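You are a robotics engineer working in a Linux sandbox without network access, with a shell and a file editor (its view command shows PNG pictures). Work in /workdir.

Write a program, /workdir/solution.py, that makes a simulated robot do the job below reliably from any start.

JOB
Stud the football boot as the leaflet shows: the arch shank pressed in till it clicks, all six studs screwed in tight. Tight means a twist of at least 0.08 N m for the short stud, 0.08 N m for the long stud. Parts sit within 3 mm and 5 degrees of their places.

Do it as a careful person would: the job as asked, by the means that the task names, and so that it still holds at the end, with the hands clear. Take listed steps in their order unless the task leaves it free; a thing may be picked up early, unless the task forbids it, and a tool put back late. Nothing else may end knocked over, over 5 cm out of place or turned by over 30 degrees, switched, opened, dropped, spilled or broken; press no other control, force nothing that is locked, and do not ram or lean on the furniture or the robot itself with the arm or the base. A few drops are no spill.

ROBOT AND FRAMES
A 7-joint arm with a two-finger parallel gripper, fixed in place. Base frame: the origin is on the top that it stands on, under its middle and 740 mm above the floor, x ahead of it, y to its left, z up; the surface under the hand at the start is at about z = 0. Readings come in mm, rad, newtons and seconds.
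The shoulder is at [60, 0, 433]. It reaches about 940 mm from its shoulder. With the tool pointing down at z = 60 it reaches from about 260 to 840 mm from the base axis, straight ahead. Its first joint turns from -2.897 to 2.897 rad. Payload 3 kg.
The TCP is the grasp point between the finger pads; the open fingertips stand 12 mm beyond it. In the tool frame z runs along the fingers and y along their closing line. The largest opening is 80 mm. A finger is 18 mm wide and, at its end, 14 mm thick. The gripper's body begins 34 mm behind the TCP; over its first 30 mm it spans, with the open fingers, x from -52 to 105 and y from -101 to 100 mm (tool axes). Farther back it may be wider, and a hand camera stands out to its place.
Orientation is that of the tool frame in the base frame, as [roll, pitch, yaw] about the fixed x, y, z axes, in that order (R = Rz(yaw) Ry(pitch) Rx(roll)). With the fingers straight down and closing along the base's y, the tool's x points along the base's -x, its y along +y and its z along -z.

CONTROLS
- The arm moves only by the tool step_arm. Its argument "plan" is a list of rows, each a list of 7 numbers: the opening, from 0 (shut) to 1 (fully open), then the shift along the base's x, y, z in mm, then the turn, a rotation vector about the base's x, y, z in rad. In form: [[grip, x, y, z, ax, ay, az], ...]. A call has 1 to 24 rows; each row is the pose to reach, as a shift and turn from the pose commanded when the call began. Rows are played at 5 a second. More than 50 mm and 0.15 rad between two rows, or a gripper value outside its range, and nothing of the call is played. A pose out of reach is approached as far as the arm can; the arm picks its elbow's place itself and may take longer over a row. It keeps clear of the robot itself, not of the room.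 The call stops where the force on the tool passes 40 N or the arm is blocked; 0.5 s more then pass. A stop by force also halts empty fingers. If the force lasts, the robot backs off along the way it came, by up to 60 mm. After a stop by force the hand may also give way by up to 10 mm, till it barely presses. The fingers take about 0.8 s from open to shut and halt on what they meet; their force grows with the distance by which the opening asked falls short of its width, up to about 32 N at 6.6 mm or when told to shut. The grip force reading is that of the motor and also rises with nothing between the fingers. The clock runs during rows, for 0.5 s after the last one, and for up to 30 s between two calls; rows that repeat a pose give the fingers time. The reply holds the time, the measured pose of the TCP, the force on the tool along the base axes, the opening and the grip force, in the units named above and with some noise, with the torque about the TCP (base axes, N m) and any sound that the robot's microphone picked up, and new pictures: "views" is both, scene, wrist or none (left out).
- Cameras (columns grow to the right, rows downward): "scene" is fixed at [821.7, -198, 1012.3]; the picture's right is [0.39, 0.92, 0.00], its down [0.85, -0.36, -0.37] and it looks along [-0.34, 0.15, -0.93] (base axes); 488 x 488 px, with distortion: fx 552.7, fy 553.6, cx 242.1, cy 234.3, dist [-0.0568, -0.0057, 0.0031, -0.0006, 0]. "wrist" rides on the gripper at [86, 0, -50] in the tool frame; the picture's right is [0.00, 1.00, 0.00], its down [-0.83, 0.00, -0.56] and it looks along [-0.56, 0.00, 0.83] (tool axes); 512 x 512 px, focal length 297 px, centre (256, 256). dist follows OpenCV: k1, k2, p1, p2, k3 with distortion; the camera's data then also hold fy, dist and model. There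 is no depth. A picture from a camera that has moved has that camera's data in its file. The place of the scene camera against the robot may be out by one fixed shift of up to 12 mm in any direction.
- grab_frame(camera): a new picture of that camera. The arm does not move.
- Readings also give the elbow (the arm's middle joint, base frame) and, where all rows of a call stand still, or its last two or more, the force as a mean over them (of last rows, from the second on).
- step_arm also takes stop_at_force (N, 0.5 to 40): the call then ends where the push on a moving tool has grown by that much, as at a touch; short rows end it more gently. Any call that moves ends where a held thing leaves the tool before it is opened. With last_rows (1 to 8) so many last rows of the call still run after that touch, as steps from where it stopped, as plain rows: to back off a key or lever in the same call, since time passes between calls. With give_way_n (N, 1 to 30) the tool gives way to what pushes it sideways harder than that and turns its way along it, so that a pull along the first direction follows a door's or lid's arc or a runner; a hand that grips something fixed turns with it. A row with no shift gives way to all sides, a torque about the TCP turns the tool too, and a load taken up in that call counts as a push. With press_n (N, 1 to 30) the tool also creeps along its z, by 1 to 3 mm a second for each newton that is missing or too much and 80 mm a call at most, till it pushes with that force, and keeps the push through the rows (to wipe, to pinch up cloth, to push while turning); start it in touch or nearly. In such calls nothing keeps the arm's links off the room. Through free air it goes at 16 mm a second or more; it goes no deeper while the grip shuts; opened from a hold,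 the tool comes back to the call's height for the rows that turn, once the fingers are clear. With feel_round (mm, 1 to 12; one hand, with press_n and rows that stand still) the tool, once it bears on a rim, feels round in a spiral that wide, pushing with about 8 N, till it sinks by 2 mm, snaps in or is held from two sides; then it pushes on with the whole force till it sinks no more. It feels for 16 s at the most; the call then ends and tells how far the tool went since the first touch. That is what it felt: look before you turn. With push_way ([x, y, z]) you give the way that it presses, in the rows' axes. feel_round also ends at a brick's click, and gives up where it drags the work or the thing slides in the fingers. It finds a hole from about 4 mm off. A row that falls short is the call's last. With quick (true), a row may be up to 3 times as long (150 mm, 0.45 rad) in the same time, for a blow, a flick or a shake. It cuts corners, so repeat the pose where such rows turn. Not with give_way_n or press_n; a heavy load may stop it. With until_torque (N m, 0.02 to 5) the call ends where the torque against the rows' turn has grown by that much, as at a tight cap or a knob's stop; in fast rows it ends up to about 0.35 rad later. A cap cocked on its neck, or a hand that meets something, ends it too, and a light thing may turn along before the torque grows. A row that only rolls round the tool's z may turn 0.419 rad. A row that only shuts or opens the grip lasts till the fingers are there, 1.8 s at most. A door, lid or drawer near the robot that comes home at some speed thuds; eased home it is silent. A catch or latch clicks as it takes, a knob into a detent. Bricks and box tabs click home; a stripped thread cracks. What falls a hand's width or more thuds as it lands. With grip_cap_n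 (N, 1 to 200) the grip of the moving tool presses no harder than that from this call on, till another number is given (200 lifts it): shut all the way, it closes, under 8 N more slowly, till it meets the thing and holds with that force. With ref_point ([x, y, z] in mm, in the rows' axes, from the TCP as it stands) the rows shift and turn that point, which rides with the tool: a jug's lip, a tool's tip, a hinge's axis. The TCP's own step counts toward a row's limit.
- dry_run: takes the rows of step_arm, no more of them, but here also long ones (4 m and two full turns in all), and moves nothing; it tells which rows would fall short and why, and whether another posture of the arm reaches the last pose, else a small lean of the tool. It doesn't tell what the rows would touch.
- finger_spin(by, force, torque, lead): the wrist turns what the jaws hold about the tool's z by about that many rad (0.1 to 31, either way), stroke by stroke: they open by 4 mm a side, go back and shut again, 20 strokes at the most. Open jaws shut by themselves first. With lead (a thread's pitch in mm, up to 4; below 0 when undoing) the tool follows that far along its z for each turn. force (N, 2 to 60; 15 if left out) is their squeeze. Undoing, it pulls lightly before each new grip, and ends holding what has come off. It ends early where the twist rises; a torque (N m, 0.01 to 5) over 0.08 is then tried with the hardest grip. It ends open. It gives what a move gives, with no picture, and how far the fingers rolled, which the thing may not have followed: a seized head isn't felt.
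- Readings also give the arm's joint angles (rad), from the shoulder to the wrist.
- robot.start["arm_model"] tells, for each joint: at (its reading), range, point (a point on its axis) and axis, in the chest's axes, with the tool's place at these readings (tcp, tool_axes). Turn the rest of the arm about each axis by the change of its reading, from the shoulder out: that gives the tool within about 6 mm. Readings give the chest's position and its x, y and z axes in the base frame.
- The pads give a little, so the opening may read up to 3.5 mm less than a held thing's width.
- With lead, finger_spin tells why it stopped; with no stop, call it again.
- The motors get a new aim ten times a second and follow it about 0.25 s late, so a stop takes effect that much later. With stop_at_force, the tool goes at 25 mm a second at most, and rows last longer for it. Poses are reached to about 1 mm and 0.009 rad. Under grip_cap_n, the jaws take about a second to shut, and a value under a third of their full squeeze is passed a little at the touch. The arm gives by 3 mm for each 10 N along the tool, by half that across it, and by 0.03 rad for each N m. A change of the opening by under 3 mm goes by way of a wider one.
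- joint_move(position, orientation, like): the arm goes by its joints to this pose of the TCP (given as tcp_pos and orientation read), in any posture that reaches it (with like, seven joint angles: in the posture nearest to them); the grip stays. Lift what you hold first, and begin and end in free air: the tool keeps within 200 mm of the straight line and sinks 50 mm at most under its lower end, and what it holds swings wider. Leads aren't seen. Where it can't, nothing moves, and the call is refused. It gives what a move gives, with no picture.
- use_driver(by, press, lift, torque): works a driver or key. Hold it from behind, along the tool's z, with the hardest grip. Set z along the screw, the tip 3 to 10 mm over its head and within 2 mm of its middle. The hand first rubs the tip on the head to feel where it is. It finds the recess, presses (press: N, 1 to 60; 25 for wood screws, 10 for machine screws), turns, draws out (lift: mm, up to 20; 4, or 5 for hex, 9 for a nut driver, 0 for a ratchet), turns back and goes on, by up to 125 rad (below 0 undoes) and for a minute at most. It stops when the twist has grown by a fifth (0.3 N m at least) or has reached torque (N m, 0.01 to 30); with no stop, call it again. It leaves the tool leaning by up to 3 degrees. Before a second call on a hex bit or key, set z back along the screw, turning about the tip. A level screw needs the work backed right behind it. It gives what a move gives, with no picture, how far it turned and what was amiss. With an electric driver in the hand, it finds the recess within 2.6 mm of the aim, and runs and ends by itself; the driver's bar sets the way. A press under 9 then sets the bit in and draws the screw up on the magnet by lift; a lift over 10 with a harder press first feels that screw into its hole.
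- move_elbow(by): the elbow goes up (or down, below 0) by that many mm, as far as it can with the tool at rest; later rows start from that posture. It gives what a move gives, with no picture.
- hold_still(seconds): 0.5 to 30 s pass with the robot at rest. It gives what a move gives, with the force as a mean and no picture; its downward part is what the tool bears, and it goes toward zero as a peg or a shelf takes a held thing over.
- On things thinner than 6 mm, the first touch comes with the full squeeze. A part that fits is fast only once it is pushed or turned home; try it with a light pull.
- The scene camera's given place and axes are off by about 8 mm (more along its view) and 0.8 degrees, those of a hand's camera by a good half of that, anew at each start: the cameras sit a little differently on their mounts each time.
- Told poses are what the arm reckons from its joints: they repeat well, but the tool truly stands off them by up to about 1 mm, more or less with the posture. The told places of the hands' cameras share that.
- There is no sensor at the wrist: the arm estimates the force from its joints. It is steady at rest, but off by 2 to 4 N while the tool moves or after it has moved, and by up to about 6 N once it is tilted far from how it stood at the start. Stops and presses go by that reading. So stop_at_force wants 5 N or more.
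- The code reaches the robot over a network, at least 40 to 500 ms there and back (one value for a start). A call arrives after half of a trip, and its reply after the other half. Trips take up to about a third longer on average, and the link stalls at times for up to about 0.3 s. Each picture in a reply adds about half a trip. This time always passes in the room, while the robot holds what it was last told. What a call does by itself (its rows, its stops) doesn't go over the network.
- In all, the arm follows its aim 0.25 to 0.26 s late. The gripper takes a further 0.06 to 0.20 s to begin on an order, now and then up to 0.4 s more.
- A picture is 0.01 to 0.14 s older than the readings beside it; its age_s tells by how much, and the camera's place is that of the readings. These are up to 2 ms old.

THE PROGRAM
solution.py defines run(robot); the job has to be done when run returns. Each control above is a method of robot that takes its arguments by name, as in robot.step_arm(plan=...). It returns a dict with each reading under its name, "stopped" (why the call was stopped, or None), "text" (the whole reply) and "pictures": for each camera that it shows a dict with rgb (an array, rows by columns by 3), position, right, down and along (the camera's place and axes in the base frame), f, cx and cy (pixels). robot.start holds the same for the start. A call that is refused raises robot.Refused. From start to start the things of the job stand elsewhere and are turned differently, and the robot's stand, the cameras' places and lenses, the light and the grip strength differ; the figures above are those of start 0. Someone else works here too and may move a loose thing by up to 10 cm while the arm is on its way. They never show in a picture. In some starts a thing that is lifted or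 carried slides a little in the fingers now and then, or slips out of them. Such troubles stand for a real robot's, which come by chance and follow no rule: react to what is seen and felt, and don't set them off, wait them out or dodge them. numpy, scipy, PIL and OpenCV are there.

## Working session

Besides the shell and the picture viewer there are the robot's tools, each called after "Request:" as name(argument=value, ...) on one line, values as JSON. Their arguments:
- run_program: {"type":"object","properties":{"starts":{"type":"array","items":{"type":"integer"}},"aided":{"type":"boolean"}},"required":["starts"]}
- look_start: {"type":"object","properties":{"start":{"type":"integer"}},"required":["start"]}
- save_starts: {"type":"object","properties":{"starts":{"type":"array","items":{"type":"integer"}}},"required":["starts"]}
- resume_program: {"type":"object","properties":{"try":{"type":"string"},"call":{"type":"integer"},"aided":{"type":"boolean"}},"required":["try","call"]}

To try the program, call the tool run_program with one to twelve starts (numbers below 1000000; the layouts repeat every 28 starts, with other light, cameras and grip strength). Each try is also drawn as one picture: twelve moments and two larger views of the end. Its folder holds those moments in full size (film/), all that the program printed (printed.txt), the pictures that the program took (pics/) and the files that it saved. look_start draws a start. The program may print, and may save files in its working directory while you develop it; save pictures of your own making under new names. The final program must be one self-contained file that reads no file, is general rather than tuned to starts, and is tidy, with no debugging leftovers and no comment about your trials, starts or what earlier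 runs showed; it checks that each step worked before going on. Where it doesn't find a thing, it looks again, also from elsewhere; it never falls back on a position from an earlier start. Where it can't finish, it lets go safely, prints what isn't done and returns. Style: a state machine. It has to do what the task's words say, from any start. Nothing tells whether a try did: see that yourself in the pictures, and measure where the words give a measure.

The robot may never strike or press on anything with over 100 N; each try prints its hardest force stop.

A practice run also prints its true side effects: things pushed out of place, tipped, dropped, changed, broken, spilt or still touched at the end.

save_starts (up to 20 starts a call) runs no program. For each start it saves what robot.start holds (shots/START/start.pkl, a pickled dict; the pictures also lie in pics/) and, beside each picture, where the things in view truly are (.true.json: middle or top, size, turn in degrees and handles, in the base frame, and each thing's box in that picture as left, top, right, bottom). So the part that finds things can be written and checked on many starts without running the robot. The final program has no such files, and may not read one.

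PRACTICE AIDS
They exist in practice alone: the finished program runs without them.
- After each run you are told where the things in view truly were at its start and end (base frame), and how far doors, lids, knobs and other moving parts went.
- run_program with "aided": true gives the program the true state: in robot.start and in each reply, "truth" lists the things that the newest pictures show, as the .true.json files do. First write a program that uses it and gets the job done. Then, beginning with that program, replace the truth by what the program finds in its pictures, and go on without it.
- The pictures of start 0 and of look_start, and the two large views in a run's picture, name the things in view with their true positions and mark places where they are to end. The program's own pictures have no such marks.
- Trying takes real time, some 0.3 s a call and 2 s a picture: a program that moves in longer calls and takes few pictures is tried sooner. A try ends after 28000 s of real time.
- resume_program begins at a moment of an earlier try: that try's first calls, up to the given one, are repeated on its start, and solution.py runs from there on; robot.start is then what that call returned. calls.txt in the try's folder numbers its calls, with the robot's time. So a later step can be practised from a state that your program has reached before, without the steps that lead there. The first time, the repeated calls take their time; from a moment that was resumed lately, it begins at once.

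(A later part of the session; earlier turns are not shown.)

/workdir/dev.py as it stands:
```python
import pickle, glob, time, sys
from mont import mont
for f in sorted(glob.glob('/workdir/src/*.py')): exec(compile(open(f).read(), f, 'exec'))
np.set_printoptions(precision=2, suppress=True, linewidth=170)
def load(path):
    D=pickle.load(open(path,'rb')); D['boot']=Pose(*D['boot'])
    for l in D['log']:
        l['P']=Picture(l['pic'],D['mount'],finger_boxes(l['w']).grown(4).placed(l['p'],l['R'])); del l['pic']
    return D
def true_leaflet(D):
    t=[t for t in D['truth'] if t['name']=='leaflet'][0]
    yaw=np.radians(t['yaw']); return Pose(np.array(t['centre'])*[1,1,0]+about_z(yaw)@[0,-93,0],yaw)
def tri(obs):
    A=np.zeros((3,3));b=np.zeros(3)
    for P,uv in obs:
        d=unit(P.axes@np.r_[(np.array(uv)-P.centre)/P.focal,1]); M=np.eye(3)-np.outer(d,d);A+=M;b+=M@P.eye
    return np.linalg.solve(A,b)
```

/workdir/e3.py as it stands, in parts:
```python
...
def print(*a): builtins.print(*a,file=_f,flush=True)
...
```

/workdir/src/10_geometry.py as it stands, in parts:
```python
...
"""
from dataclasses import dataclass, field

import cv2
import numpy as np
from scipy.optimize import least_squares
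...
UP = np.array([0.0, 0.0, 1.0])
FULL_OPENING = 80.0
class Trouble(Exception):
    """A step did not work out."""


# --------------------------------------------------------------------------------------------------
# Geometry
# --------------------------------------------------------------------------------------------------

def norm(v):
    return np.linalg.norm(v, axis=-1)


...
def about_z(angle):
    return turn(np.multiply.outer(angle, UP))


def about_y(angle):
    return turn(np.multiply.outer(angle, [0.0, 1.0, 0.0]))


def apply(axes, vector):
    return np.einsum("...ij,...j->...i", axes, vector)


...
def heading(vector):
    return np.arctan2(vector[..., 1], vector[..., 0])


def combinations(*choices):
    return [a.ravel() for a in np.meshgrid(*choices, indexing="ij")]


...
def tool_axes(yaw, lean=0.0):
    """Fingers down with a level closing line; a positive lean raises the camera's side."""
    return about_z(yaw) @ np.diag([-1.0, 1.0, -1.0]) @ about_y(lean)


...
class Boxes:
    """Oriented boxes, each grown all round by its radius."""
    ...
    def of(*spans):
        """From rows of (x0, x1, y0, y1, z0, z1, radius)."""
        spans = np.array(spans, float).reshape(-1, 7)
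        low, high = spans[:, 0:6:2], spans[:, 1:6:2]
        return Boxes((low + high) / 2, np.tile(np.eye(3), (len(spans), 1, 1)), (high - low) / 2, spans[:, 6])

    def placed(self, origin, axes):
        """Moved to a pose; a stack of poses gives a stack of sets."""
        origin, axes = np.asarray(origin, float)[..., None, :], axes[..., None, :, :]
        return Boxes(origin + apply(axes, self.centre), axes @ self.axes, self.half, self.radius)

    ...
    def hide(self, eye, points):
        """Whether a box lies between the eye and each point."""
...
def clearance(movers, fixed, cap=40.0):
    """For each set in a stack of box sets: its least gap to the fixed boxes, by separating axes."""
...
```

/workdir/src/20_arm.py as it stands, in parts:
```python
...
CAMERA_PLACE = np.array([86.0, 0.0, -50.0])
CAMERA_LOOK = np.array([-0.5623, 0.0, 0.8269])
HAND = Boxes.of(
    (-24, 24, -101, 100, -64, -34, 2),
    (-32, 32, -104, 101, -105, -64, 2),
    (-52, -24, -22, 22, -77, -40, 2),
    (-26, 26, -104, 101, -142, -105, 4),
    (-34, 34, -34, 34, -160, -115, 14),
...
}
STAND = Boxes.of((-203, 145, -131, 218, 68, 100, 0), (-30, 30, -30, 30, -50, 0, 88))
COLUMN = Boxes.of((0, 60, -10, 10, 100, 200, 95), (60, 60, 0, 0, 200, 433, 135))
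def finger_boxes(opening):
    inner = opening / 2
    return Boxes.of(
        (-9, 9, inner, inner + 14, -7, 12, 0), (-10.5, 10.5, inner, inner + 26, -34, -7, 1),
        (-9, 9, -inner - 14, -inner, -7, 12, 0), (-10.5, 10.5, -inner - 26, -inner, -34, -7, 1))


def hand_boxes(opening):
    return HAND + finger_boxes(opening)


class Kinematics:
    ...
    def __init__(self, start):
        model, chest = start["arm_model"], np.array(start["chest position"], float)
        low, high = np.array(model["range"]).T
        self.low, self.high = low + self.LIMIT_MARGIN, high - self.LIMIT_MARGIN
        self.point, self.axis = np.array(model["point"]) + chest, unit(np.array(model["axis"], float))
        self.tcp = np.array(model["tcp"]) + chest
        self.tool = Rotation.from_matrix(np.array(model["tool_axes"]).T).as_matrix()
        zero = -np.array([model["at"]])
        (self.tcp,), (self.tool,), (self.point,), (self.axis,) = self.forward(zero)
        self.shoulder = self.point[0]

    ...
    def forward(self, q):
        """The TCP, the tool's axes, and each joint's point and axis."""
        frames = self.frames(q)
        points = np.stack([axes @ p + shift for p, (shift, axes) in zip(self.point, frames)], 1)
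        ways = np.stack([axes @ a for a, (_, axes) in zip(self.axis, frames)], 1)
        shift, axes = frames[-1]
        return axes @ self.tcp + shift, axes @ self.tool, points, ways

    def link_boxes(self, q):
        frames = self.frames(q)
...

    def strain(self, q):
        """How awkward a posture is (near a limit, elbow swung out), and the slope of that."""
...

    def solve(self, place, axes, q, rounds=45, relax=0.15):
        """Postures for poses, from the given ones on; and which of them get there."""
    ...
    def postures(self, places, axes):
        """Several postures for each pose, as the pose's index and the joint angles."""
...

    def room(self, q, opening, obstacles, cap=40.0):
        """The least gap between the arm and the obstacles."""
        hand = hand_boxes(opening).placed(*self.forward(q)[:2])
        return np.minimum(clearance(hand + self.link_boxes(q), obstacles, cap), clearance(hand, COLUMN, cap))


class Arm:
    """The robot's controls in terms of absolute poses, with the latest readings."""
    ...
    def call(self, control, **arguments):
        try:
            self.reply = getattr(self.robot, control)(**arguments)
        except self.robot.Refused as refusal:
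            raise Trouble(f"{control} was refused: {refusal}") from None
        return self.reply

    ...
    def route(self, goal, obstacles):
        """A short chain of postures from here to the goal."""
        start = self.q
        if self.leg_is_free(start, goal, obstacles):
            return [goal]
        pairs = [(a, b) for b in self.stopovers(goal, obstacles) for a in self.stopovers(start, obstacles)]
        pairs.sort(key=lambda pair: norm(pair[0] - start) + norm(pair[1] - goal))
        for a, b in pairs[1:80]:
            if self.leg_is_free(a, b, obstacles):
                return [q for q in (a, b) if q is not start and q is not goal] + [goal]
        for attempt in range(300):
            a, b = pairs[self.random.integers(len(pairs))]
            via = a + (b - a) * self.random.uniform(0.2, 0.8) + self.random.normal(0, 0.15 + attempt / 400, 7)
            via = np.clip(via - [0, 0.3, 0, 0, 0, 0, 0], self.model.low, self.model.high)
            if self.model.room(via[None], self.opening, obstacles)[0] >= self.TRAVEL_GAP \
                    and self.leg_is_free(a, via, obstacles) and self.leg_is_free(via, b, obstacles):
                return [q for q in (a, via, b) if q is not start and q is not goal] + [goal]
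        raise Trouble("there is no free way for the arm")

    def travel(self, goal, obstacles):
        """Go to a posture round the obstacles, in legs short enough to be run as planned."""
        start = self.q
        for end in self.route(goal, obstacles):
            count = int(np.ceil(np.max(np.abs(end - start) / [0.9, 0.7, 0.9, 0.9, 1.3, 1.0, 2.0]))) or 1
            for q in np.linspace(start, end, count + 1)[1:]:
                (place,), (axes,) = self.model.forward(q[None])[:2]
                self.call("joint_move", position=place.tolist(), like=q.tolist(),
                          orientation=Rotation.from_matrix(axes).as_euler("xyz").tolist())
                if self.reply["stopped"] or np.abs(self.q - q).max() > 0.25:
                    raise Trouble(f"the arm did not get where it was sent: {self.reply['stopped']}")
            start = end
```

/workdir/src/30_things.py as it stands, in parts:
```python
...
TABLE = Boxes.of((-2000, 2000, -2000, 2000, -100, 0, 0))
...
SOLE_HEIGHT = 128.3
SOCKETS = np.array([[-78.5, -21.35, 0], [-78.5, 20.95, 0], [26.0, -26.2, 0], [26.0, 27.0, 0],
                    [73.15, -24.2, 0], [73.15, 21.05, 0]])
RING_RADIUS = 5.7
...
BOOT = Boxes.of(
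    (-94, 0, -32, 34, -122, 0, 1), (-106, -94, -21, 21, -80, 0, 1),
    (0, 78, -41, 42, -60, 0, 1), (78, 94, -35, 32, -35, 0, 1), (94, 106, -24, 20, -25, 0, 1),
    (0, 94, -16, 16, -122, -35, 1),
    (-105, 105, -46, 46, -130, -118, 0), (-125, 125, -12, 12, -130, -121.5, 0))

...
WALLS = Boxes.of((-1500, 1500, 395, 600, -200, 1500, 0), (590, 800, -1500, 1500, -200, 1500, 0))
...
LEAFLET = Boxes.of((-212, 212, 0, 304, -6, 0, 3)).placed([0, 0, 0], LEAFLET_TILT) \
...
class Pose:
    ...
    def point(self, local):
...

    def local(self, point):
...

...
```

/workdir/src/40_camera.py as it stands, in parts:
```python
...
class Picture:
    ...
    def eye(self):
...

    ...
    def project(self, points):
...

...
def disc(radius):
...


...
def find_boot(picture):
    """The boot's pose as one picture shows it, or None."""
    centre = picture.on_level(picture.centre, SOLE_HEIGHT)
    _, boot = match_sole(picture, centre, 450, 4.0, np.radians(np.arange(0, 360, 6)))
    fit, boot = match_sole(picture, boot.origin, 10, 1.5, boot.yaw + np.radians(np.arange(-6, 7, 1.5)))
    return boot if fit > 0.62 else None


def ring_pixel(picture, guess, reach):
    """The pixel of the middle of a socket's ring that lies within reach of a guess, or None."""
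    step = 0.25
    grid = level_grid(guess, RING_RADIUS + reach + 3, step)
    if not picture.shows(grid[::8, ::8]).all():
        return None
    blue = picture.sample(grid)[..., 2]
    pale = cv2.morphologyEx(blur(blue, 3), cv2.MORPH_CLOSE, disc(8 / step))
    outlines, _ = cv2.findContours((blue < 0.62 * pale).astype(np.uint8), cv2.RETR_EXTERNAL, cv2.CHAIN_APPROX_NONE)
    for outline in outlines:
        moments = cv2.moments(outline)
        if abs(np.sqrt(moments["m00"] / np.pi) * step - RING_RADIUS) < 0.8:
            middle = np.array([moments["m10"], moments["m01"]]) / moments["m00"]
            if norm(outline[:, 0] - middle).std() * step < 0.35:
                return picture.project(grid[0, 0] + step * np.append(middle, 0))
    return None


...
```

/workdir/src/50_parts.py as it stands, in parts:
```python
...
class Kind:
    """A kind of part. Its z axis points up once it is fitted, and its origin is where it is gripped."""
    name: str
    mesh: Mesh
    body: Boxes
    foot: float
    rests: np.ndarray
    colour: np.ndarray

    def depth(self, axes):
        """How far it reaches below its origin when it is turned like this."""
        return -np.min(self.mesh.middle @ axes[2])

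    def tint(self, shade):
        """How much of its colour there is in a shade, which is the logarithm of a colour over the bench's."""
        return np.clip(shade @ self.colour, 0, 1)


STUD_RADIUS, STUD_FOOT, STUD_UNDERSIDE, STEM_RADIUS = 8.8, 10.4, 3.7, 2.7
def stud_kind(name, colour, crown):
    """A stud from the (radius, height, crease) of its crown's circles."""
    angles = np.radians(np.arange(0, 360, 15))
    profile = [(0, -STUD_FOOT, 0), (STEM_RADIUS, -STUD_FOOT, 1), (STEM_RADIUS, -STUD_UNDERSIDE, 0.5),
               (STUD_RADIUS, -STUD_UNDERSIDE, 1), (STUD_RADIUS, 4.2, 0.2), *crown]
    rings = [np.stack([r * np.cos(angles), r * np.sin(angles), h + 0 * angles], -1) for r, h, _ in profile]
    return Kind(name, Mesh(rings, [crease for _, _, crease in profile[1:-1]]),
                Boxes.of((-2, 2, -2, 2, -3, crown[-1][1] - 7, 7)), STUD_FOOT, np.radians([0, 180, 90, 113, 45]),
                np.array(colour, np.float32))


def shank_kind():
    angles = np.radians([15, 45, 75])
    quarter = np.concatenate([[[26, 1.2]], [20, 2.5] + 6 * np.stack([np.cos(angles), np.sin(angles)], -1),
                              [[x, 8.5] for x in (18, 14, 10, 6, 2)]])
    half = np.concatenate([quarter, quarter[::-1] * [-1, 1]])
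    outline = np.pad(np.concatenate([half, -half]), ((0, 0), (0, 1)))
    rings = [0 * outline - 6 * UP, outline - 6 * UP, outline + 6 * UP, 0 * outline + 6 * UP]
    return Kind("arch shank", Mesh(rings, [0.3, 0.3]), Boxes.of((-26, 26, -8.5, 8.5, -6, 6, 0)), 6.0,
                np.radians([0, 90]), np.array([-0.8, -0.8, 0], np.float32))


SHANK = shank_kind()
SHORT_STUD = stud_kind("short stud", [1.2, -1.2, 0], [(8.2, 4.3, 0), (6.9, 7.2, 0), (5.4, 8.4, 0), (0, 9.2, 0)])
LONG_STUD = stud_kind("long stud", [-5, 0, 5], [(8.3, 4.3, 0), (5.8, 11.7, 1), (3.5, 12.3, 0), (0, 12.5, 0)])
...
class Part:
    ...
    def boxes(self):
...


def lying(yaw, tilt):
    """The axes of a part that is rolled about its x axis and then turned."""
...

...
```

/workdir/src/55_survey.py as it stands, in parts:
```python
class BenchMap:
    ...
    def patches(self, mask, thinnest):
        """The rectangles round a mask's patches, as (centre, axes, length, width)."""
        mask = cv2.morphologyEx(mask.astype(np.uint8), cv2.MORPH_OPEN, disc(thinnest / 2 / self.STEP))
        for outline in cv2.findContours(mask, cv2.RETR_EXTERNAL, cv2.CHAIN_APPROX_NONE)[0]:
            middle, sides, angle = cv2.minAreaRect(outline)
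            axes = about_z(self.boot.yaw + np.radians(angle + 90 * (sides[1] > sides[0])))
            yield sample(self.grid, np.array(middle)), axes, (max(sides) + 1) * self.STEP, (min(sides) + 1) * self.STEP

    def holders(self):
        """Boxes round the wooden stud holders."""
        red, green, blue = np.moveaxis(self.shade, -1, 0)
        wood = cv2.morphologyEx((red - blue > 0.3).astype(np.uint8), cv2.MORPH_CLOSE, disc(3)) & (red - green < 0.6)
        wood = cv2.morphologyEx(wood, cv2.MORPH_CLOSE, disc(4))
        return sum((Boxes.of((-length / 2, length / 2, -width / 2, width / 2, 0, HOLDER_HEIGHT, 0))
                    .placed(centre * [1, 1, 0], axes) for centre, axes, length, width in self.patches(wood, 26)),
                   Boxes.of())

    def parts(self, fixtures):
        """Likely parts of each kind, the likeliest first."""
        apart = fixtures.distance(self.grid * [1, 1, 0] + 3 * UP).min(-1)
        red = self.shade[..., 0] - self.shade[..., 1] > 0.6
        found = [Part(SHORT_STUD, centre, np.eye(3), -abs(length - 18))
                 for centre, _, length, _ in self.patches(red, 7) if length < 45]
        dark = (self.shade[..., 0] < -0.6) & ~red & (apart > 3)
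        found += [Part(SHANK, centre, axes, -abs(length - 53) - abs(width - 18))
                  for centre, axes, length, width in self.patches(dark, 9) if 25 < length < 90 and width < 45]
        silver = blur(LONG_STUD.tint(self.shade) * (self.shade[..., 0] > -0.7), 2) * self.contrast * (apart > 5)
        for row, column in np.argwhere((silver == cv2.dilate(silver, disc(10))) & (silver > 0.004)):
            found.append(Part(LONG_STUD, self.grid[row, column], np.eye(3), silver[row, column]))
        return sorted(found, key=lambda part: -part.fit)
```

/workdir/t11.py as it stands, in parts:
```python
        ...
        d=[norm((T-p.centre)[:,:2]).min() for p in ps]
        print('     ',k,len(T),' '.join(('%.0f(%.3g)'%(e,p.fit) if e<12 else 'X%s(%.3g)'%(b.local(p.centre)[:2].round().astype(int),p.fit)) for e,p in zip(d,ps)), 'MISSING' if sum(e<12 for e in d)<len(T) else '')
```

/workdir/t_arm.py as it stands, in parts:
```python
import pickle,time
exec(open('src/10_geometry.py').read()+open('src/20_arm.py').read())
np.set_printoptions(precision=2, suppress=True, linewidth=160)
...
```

View /workdir/tmp/a.png

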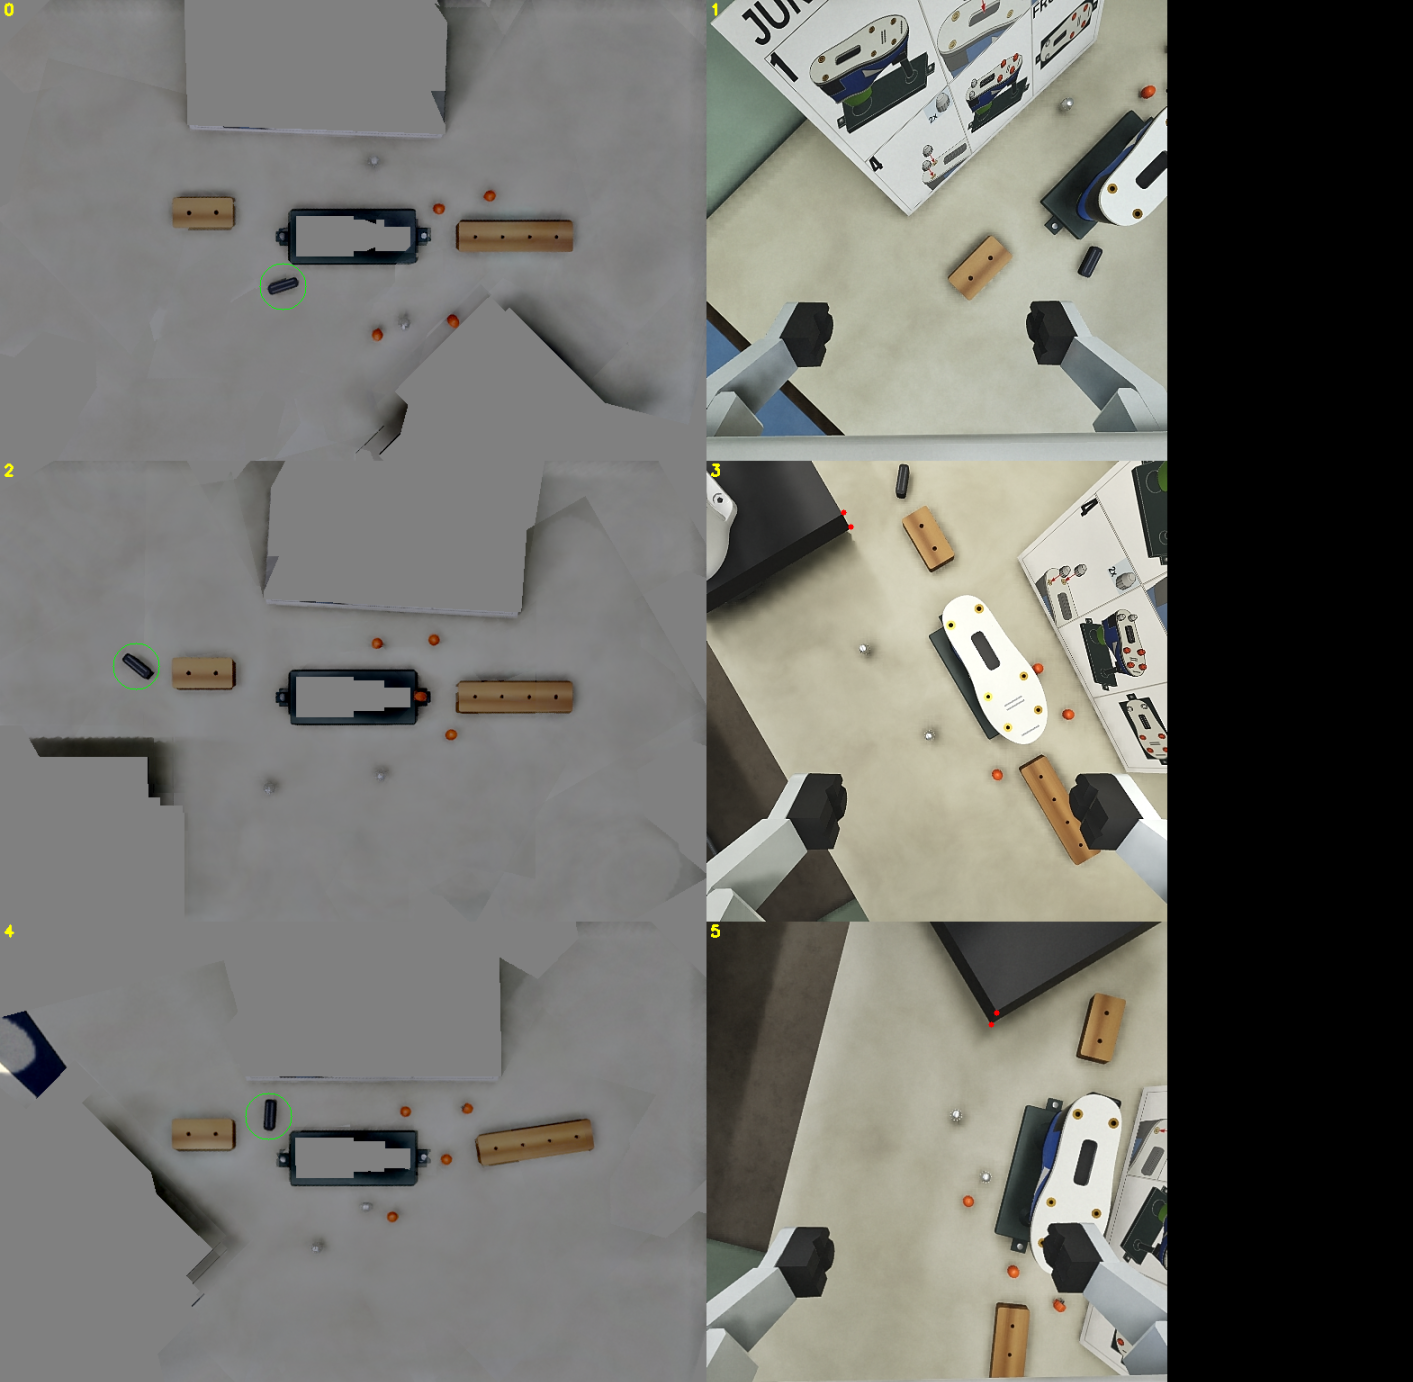

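```bash
cd /workdir && python3 - <<'E'
s=open('src/55_survey.py').read()
s=s.replace('''        mask = cv2.morphologyEx(mask.astype(np.uint8), cv2.MORPH_OPEN, disc(thinnest / 2 / self.STEP))
''','''        mask = cv2.morphologyEx(mask.astype(np.uint8), cv2.MORPH_CLOSE, disc(3))
        mask = cv2.morphologyEx(mask, cv2.MORPH_OPEN, disc(thinnest / 2 / self.STEP))
''')
s=s.replace('''        wood = cv2.morphologyEx((red - blue > 0.3).astype(np.uint8), cv2.MORPH_CLOSE, disc(3)) & (red - green < 0.6)
        wood = cv2.morphologyEx(wood, cv2.MORPH_CLOSE, disc(4))
''','''        wood = (red - blue > 0.3) & (red - green < 0.6)
''').replace("(silver > 0.004)","(silver > 0.015)").replace("self.shade[..., 0] < -0.6) & ~red","self.shade[..., 0] < -0.55) & ~red")
open('src/55_survey.py','w').write(s)
s=open('t11.py').read()
s=s.replace("        print('     ',k,len(T),","        if sum(e<12 for e in d[:len(T)])<len(T) or (k!='long stud' and len(d)>len(T)): print('     ',k,len(T),")
open('t11.py','w').write(s)
E
python3 t11.py 'runs/00[89]*/log.pkl' | cut -c1-150
python3 - <<'E'
import pickle,numpy as np
print([tuple(np.round(pickle.load(open(f'/workdir/shots/{i}/start.pkl','rb'))['pictures']['scene']['position'],-1).astype(int).tolist()) for i in range(28)])
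E
```

```text
008_start14 3.0s 2 H[2 1][192  51] H[2 2][104  51]
008_start3/ 3.2s 2 H[1 1][195  52] H[-1  0][102  54]
      arch shank 1 1(-3.63) X[153 222](-21.1) X[148 382](-25.5) X[  74 -307](-28.5) 
009_start1/ 3.2s 2 H[ 2 -1][105  52] H[-1 -1][195  55]
009_start11 3.1s 2 H[1 1][106  54] H[-1  1][195  56]
      arch shank 1 2(-7.36) X[294 266](-24) 
009_start13 3.3s 2 H[1 1][192  54] H[3 0][105  54]
009_start15 3.2s 2 H[1 1][100  54] H[2 0][192  52]
      arch shank 1 2(-1.97) X[ 136 -228](-31.9) 
009_start16 2.9s 2 H[-1 -1][196  55] H[1 1][106  52]
      long stud 2 X[-562  145](0.0788) X[-534  170](0.0775) 1(0.0528) X[-549  210](0.0512) X[-576  228](0.047) 1(0.0455) X[-546  116](0.0357) X[-509  
009_start18 3.1s 2 H[ 2 -1][104  54] H[0 2][195  54]
009_start21 2.9s 2 H[2 0][105  54] H[-1  0][194  54]
      long stud 4 2(0.0524) 1(0.0456) X[ -72 -145](0.0315) X[256 -32](0.0154) MISSING
009_start23 3.1s 2 H[1 0][104  51] H[1 0][194  52]
      arch shank 1 2(-4) X[198 285](-6.65) X[190 234](-29) 
009_start24 3.2s 2 H[0 2][103  54] H[-1  1][192  52]
      arch shank 1 1(-4.28) X[-362  230](-12.8) X[-302  102](-29.7) 
009_start8/ 3.3s 2 H[12  0][86 51] H[-1 -1][193  54]
      arch shank 1 X[-398  386](-9.5) 3(-9.99) X[239 312](-13.7) X[-460  -12](-23) 
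[(820, -200, 1010), (460, 40, 1010), (-850, 80, 470), (370, 790, 370), (180, -300, 1060), (960, -100, 870), (350, 350, 1050), (30, -360, 810), (-70, -800, 350), (290, -330, 1010), (-250, -500, 1010), (390, -110, 1030), (530, -20, 1040), (520, -220, 1010), (490, -230, 1010), (630, 1110, 440), (270, -360, 500), (640, -100, 1000), (70, -200, 770), (540, -380, 1020), (1010, 120, 390), (550, -50, 1060), (-90, 70, 870), (-400, -160, 440), (360, -720, 680), (620, 240, 1040), (750, -220, 990), (950, -80, 860)]
```

```bash
cd /workdir && python3 - <<'E'
s=open('src/10_geometry.py').read()
s=s.replace("from dataclasses import dataclass, field\n","from dataclasses import dataclass\nfrom enum import Enum, auto\nfrom itertools import islice\n")
s=s.replace('''    """A step did not work out."""
''','''    """A step did not work out."""


class NoWay(Trouble):
    """A move cannot be made; nothing was touched."""
''')
open('src/10_geometry.py','w').write(s)

s=open('src/20_arm.py').read()
s=s.replace('''STAND = Boxes.of((-203, 145, -131, 218, 68, 100, 0), (-30, 30, -30, 30, -50, 0, 88))''',
'''STAND = Boxes.of((-203, 145, -131, 218, 68, 100, 0), (-30, 30, -30, 30, -50, 0, 88),
                 (-230, -130, 140, 240, 100, 1500, 0))''')
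s=s.replace('''        self.low, self.high = low + self.LIMIT_MARGIN, high - self.LIMIT_MARGIN
''','''        self.low, self.high = low + self.LIMIT_MARGIN, high - self.LIMIT_MARGIN
        self.high[[3, 5]] = np.minimum(self.high[[3, 5]], [2.92, 2.4])
''')
s=s.replace('''    def room(self, q, opening, obstacles, cap=40.0):
        """The least gap between the arm and the obstacles."""
        hand = hand_boxes(opening).placed(*self.forward(q)[:2])
        return np.minimum(clearance(hand + self.link_boxes(q), obstacles, cap), clearance(hand, COLUMN, cap))
''','''    def link_room(self, q, obstacles, cap=40.0):
        """The least gap between the links and the obstacles, or between the arm and its own column."""
        links = self.link_boxes(q)
        forearm = Boxes(links.centre[:, 1:], links.axes[:, 1:], links.half[1:], links.radius[1:] - 40)
        ends = forearm + HAND.placed(*self.forward(q)[:2])
        return np.minimum(clearance(links, obstacles, cap), clearance(ends, COLUMN, cap))

    def room(self, q, opening, obstacles, cap=40.0):
        """The least gap round the whole arm."""
        hand = hand_boxes(opening).placed(*self.forward(q)[:2])
        return np.minimum(clearance(hand, obstacles, cap), self.link_room(q, obstacles, cap))
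''')
s=s.replace('''raise Trouble(f"{control} was refused''','''raise NoWay(f"{control} was refused''').replace('raise Trouble("there is no free way','raise NoWay("there is no free way')
s=s.replace('''                (place,), (axes,) = self.model.forward(q[None])[:2]
''','''                (place,), (axes,), (points,), _ = self.model.forward(q[None])
''').replace('''                if self.reply["stopped"] or np.abs(self.q - q).max() > 0.25:
                    raise Trouble(f"the arm did not get where it was sent: {self.reply['stopped']}")
''','''                if self.reply["stopped"]:
                    raise Trouble(f"the arm was stopped: {self.reply['stopped']}")
                if norm(self.place - place) > 8 or norm(self.reply["elbow"] - points[3]) > 70:
                    raise NoWay("the arm took another posture than the one planned")
''')
open('src/20_arm.py','w').write(s)

s=open('src/30_things.py').read()
s=s.replace('''    (-94, 0, -32, 34, -122, 0, 1), (-106, -94, -21, 21, -80, 0, 1),
    (0, 78, -41, 42, -60, 0, 1), (78, 94, -35, 32, -35, 0, 1), (94, 106, -24, 20, -25, 0, 1),
    (0, 94, -16, 16, -122, -35, 1),
    (-105, 105, -46, 46, -130, -118, 0), (-125, 125, -12, 12, -130, -121.5, 0))''','''    (-94, 0, -32, 34, -122, -1, 1), (-106, -94, -21, 21, -80, -1, 1),
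    (0, 78, -41, 42, -60, -1, 1), (78, 94, -35, 32, -35, -1, 1), (94, 106, -24, 20, -25, -1, 1),
    (0, 94, -16, 16, -122, -35, 1))
BOOT_PLATE = Boxes.of((-105, 105, -46, 46, 0, 10, 0), (-127, 127, -12, 12, 0, 4, 0),
                      (-121, -112, -4.5, 4.5, 0, 7, 0), (112, 121, -4.5, 4.5, 0, 7, 0)).placed(-SOLE_HEIGHT * UP, np.eye(3))''')
open('src/30_things.py','w').write(s)

s=open('src/40_camera.py').read()
s=s.replace("return boot if fit > 0.62 else None","return boot if fit > 0.68 else None")
s=s.replace('''    outlines, _ = cv2.findContours((blue < 0.62 * pale).astype(np.uint8), cv2.RETR_EXTERNAL, cv2.CHAIN_APPROX_NONE)
    for outline in outlines:
        moments = cv2.moments(outline)
        if abs(np.sqrt(moments["m00"] / np.pi) * step - RING_RADIUS) < 0.8:
            middle = np.array([moments["m10"], moments["m01"]]) / moments["m00"]
            if norm(outline[:, 0] - middle).std() * step < 0.35:
                return picture.project(grid[0, 0] + step * np.append(middle, 0))
''','''    for share in (0.62, 0.75, 0.87):
        dark = (blue < share * pale).astype(np.uint8)
        for outline in cv2.findContours(dark, cv2.RETR_EXTERNAL, cv2.CHAIN_APPROX_NONE)[0]:
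            moments = cv2.moments(outline)
            if abs(np.sqrt(moments["m00"] / np.pi) * step - RING_RADIUS) < 0.8:
                middle = np.array([moments["m10"], moments["m01"]]) / moments["m00"]
                if norm(outline[:, 0] - middle).std() * step < 0.35:
                    return picture.project(grid[0, 0] + step * np.append(middle, 0))
''')
open('src/40_camera.py','w').write(s)
E
cat > src/60_plan.py <<'E'
# --------------------------------------------------------------------------------------------------
# Planning: where to look from, how to take hold of a part and how to set it down
# --------------------------------------------------------------------------------------------------

ALL_ROUND = np.radians(np.arange(0, 360, 15))
BENCH_LEANS = np.radians(np.arange(-30, 49, 6))


@dataclass(eq=False)
class Seat:
    """A place in the sole, in the boot's frame."""
    kind: Kind
    spot: np.ndarray
    filled: bool = False
    done: bool = False

    @property
    def name(self):
        if self.kind is SHANK:
            return self.kind.name
        row = "heel" if self.spot[0] < 0 else "ball" if self.spot[0] < 50 else "toe"
        return f"{self.kind.name} at the {row}, on the side {'towards' if self.spot[1] > 0 else 'away from'} the leaflet"

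    def part(self, boot, depth):
        """Its part, with the foot so far below the sole's face."""
        return Part(self.kind, boot.point(self.spot + (self.kind.foot - depth) * UP), about_z(boot.yaw))


@dataclass
class Approach:
    """A tool pose at the work, the straight way back from it and a posture at the end of that way."""
    index: int
    place: np.ndarray
    axes: np.ndarray
    back: np.ndarray
    q: np.ndarray
    cost: float


@dataclass
class Hold:
    """How a part sits in the hand (its pose in the tool's frame), and how wide it is there."""
    part: Part
    width: float

    @property
    def upright_lean(self):
        """The tool's lean at which the part stands upright."""
        return np.arctan2(self.part.axes[0, 2], -self.part.axes[2, 2])

    @property
    def by_the_ends(self):
        return self.width > 30


def fingertip_drop(offset, lean):
    """How far the fingertips reach below a held part's origin."""
    sine, cosine = np.sin(lean), np.cos(lean)
    return (12 - offset[..., 2]) * cosine + 9 * np.abs(sine) + offset[..., 0] * sine


class Planner:
    """Finds poses and postures that keep clear of given obstacles."""

    def __init__(self, arm):
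        self.arm, self.model = arm, arm.model

    def effort(self, q):
        return self.model.strain(q)[0] + 0.15 * norm(q - self.arm.q)

    def views(self, target, distances, leans, cost, obstacles, blockers=None):
        """Postures in which the hand's camera looks at a point, the best first."""
        yaw, lean, distance = combinations(ALL_ROUND[::2], np.radians(leans), distances)
        axes = tool_axes(yaw, lean)
        looks = axes @ CAMERA_LOOK
        eyes = target - distance[:, None] * looks
        places, costs = eyes - axes @ CAMERA_PLACE, cost(looks, distance)
        good = clearance(hand_boxes(FULL_OPENING).placed(places, axes), obstacles) > self.arm.TRAVEL_GAP
        if blockers is not None:
            good &= ~blockers.hide(eyes, target)
        order = np.argsort(costs)
        order = order[good[order]]
        for first in range(0, len(order), 60):
            index, q = self.model.postures(places[order[first:first + 60]], axes[order[first:first + 60]])
            index = order[first + index]
            free = self.model.link_room(q, obstacles) > self.arm.TRAVEL_GAP
            yield from self.best_postures(index[free], q[free], (costs[index] + self.effort(q))[free])

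    @staticmethod
    def best_postures(index, q, costs):
        order = np.argsort(costs)
        return q[order[np.sort(np.unique(index[order], return_index=True)[1])]]

    def approaches(self, places, axes, backs, costs, opening, obstacles):
        """Those of some tool poses that the arm can go into and out of, roughly the cheapest first."""
        def gaps(shape, shares, cap):
            return np.min([clearance(shape.placed(places + share * backs, axes), obstacles, cap) for share in shares], 0)

        fingers = gaps(finger_boxes(opening), (0, 0.15, 0.4, 0.7, 1), 8)
        body = gaps(HAND, (0, 0.5, 1), 20)
        costs = costs + (8 - fingers) / 8 + 3 / np.maximum(body, 1) + 1.5 / np.maximum(fingers, 0.5)
        order = np.argsort(costs)
        order = order[((fingers > 0.8) & (body > 3))[order]]
        for first in range(0, len(order), 40):
            index, q = self.model.postures(places[order[first:first + 40]], axes[order[first:first + 40]])
            index = order[first + index]
            outer, good = self.model.solve((places + backs)[index], axes[index], q, rounds=12, relax=0)
            room = np.minimum(self.model.link_room(q, obstacles), self.model.link_room(outer, obstacles))
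            total = costs[index] + self.effort(q) + 6 / np.maximum(room, 1)
            good &= (room > 8) & (norm(outer - q) < 0.7)
            taken = set()
            for j in np.argsort(total):
                if good[j] and index[j] not in taken:
                    i = index[j]
                    taken.add(i)
                    yield Approach(i, places[i], axes[i], backs[i], outer[j], total[j])

    def settings(self, hold, centres, lean, yaws, obstacles):
        """Approaches from above that bring a held part's origin to one of some points."""
        which, yaw = combinations(np.arange(len(centres)), yaws)
        axes = tool_axes(yaw, lean + 0 * yaw)
        for approach in self.approaches(centres[which] - axes @ hold.part.centre, axes, np.tile(35 * UP, (len(yaw), 1)),
                                        0.4 * which, hold.width + 8, obstacles):
            approach.index = which[approach.index]
            yield approach

    def insertions(self, hold, seats, boot, obstacles):
        """Approaches that enter a held part in one of some seats."""
        kind = hold.part.kind
        centres = np.array([seat.part(boot, ENTRY_DEPTH).centre for seat in seats])
        yaws = boot.yaw + (np.array([0, np.pi]) if kind is SHANK else ALL_ROUND)
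        return self.settings(hold, centres, hold.upright_lean, yaws, obstacles)

    def picks(self, part, floor, obstacles, laying_down):
        """Approaches to a part, each with its hold and the lean at which the part is to be let go."""
        kind, upright = part.kind, part.axes[2, 2] > 0.95
        yaws = heading(part.axes[:, 0]) + np.array([0, np.pi])
        if kind is not SHANK and abs(part.axes[2, 2]) > 0.95:
            yaws = ALL_ROUND
        elif kind is not SHANK or not upright:
            yaws = yaws + np.pi / 2
        width = (52.0 if not upright else 17.0) if kind is SHANK else 2 * STUD_RADIUS

        yaw, lean, along_fingers = combinations(yaws, BENCH_LEANS, [0, 1])
        axes = tool_axes(yaw, lean)
        held = np.swapaxes(axes, 1, 2) @ part.axes
        end_lean = upright_lean = np.arctan2(held[:, 0, 2], -held[:, 2, 2])
        end_height, costs = kind.foot - ENTRY_DEPTH, 1.2 * np.abs(lean) + 0.8 * np.abs(end_lean)
        if laying_down:
            end_lean = np.clip(upright_lean, BENCH_LEANS[0], BENCH_LEANS[-1])
            tilt = upright_lean - end_lean
            tilt = np.where(np.abs(tilt) < 1e-3, 0, np.sign(tilt) * np.maximum(np.abs(tilt), np.pi / 2))
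            end_lean = upright_lean - tilt
            end_height = np.array([kind.depth(lying(0, angle)) for angle in tilt]) + LAY_GAP
            costs = 0.6 * np.abs(lean) + 0.4 * np.abs(end_lean) + 6 * np.abs(tilt)
            costs[(end_lean < BENCH_LEANS[0] - 1e-3) | (end_lean > BENCH_LEANS[-1] + 1e-3)] = np.inf

        x, z = combinations(np.arange(-4, 4.1, 1), np.arange(kind.deepest_grip, kind.deepest_grip + 4.1, 0.5))
        offsets = np.stack([x, 0 * x, z], -1)[:, None]
        clear = (fingertip_drop(offsets, lean) < part.centre[2] - floor - 1.5) \
            & (fingertip_drop(offsets, end_lean) < end_height - 1.2)
        slack = np.where(clear, (0.1 * np.abs(x) + 0.04 * (z - kind.deepest_grip + 2) ** 2)[:, None], np.inf)
        offset, costs = offsets[slack.argmin(0), 0], costs + slack.min(0) + 0.1 * along_fingers
        keep = np.isfinite(costs) & (np.abs(end_lean) < 2.2) & ((along_fingers == 0) | (np.abs(lean) > 0.01))
        axes, held, offset, costs, end_lean = (a[keep] for a in (axes, held, offset, costs, end_lean))
        backs = 45 * np.where(along_fingers[keep, None], -axes[:, :, 2], UP)
        for spare in (16, 9):
            for approach in self.approaches(part.centre - apply(axes, offset), axes, backs, costs, width + spare, obstacles):
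                i = approach.index
                yield approach, Hold(Part(kind, offset[i], held[i]), width), width + spare, end_lean[i]


ENTRY_DEPTH, LAY_GAP = 2.0, 1.5


E
python3 - <<'E'
s=open('/workdir/src/50_parts.py').read()
s=s.replace('''    foot: float
    rests''','''    foot: float
    deepest_grip: float
    rests''').replace("STUD_FOOT, np.radians([0, 180, 90, 113, 45]),","STUD_FOOT, 6.0, np.radians([0, 180, 90, 113, 45]),").replace("-6, 6, 0)), 6.0,\n","-6, 6, 0)), 6.0, 11.0,\n")
open('/workdir/src/50_parts.py','w').write(s)
E
cat > t13.py <<'E'
# offline planning check on all layouts from the truth
from dev import *
import json
KIND={'arch shank':SHANK,'short stud':SHORT_STUD,'long stud':LONG_STUD}
class R: 
    Refused=Exception
def setup(D):
    r=R(); r.start=D['start']; arm=Arm(r); return arm,Planner(arm)
if __name__=='__main__':
  for f in sys.argv[1:]:
    D=load(f+'/log.pkl'); arm,pl=setup(D); b=D['boot']
    obs=TABLE+STAND+b.boxes(BOOT+BOOT_PLATE+WALLS)+true_leaflet(D).boxes(LEAFLET)
    print(f,b.local(np.zeros(3))[:2].round())
    for lean in (-113,-90,-70,-50,50,70,90,113):
        l=np.radians(lean); h=Hold(Part(SHORT_STUD,np.array([-3*np.sign(l),0,8.]),about_y(l).T@np.diag([-1.,1,-1])),17.6); t0=time.time()
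        row=[]
        for s in SOCKETS:
            A=list(pl.insertions(h,[Seat(SHORT_STUD,s)],b,obs)); row.append('%2d/%.1f'%(len(A),min([a.cost for a in A],default=0)))
        print('  ',lean,round(np.degrees(h.upright_lean)),*row,'%.1fs'%(time.time()-t0))
E
python3 t13.py runs/009_start13 runs/009_start15 runs/009_start24
```

```text
runs/009_start13 [-441. -185.]
   -113 -113  0/0.0  0/0.0  0/0.0  0/0.0  0/0.0  0/0.0 0.0s
   -90 -90  1/2.7  0/0.0  0/0.0  0/0.0  0/0.0  0/0.0 0.1s
   -70 -70  4/3.6  5/3.5  3/3.4  0/0.0  8/3.3  5/3.4 0.3s
   -50 -50 15/3.3 17/3.3 17/3.3 17/3.3 19/3.3 19/3.3 0.4s
   50 50 12/3.0 15/2.9  8/3.0  9/2.9 14/2.9 15/2.9 0.4s
   70 70  4/3.3  5/3.1  3/3.1  0/0.0  8/3.0  4/3.0 0.3s
   90 90  1/2.3  0/0.0  0/0.0  0/0.0  0/0.0  0/0.0 0.1s
   113 113  0/0.0  0/0.0  0/0.0  0/0.0  0/0.0  0/0.0 0.0s
runs/009_start15 [ 311. -235.]
   -113 -113  0/0.0  0/0.0  0/0.0  0/0.0  0/0.0  0/0.0 0.0s
   -90 -90  1/2.5  0/0.0  0/0.0  0/0.0  0/0.0  0/0.0 0.1s
   -70 -70  8/3.3  5/3.2  1/3.7  0/0.0  0/0.0  4/3.3 0.3s
   -50 -50 18/3.2 19/3.2 10/3.2 14/3.2  8/3.2 10/3.2 0.4s
   50 50 16/2.9 17/2.9  4/3.1  9/2.9  3/3.5  8/2.9 0.4s
   70 70  8/3.0  5/3.0  1/3.4  0/0.0  0/0.0  4/3.1 0.3s
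   90 90  1/2.3  0/0.0  0/0.0  0/0.0  0/0.0  0/0.0 0.1s
   113 113  0/0.0  0/0.0  0/0.0  0/0.0  0/0.0  0/0.0 0.0s
runs/009_start24 [-490.   64.]
   -113 -113  0/0.0  0/0.0  0/0.0  0/0.0  0/0.0  0/0.0 0.0s
   -90 -90  1/2.6  0/0.0  0/0.0  0/0.0  0/0.0  0/0.0 0.1s
   -70 -70  6/3.5  3/3.8  3/3.5  0/0.0  8/3.4  4/3.7 0.3s
   -50 -50 17/3.4 18/3.4 18/3.4 17/3.4 18/3.4 17/3.4 0.4s
   50 50 14/3.0 16/3.1  9/3.0  9/3.1 14/3.0 15/3.0 0.3s
   70 70  6/3.1  3/3.5  3/3.1  0/0.0  8/3.1  4/3.2 0.3s
   90 90  1/2.2  0/0.0  0/0.0  0/0.0  0/0.0  0/0.0 0.1s
   113 113  0/0.0  0/0.0  0/0.0  0/0.0  0/0.0  0/0.0 0.0s
```

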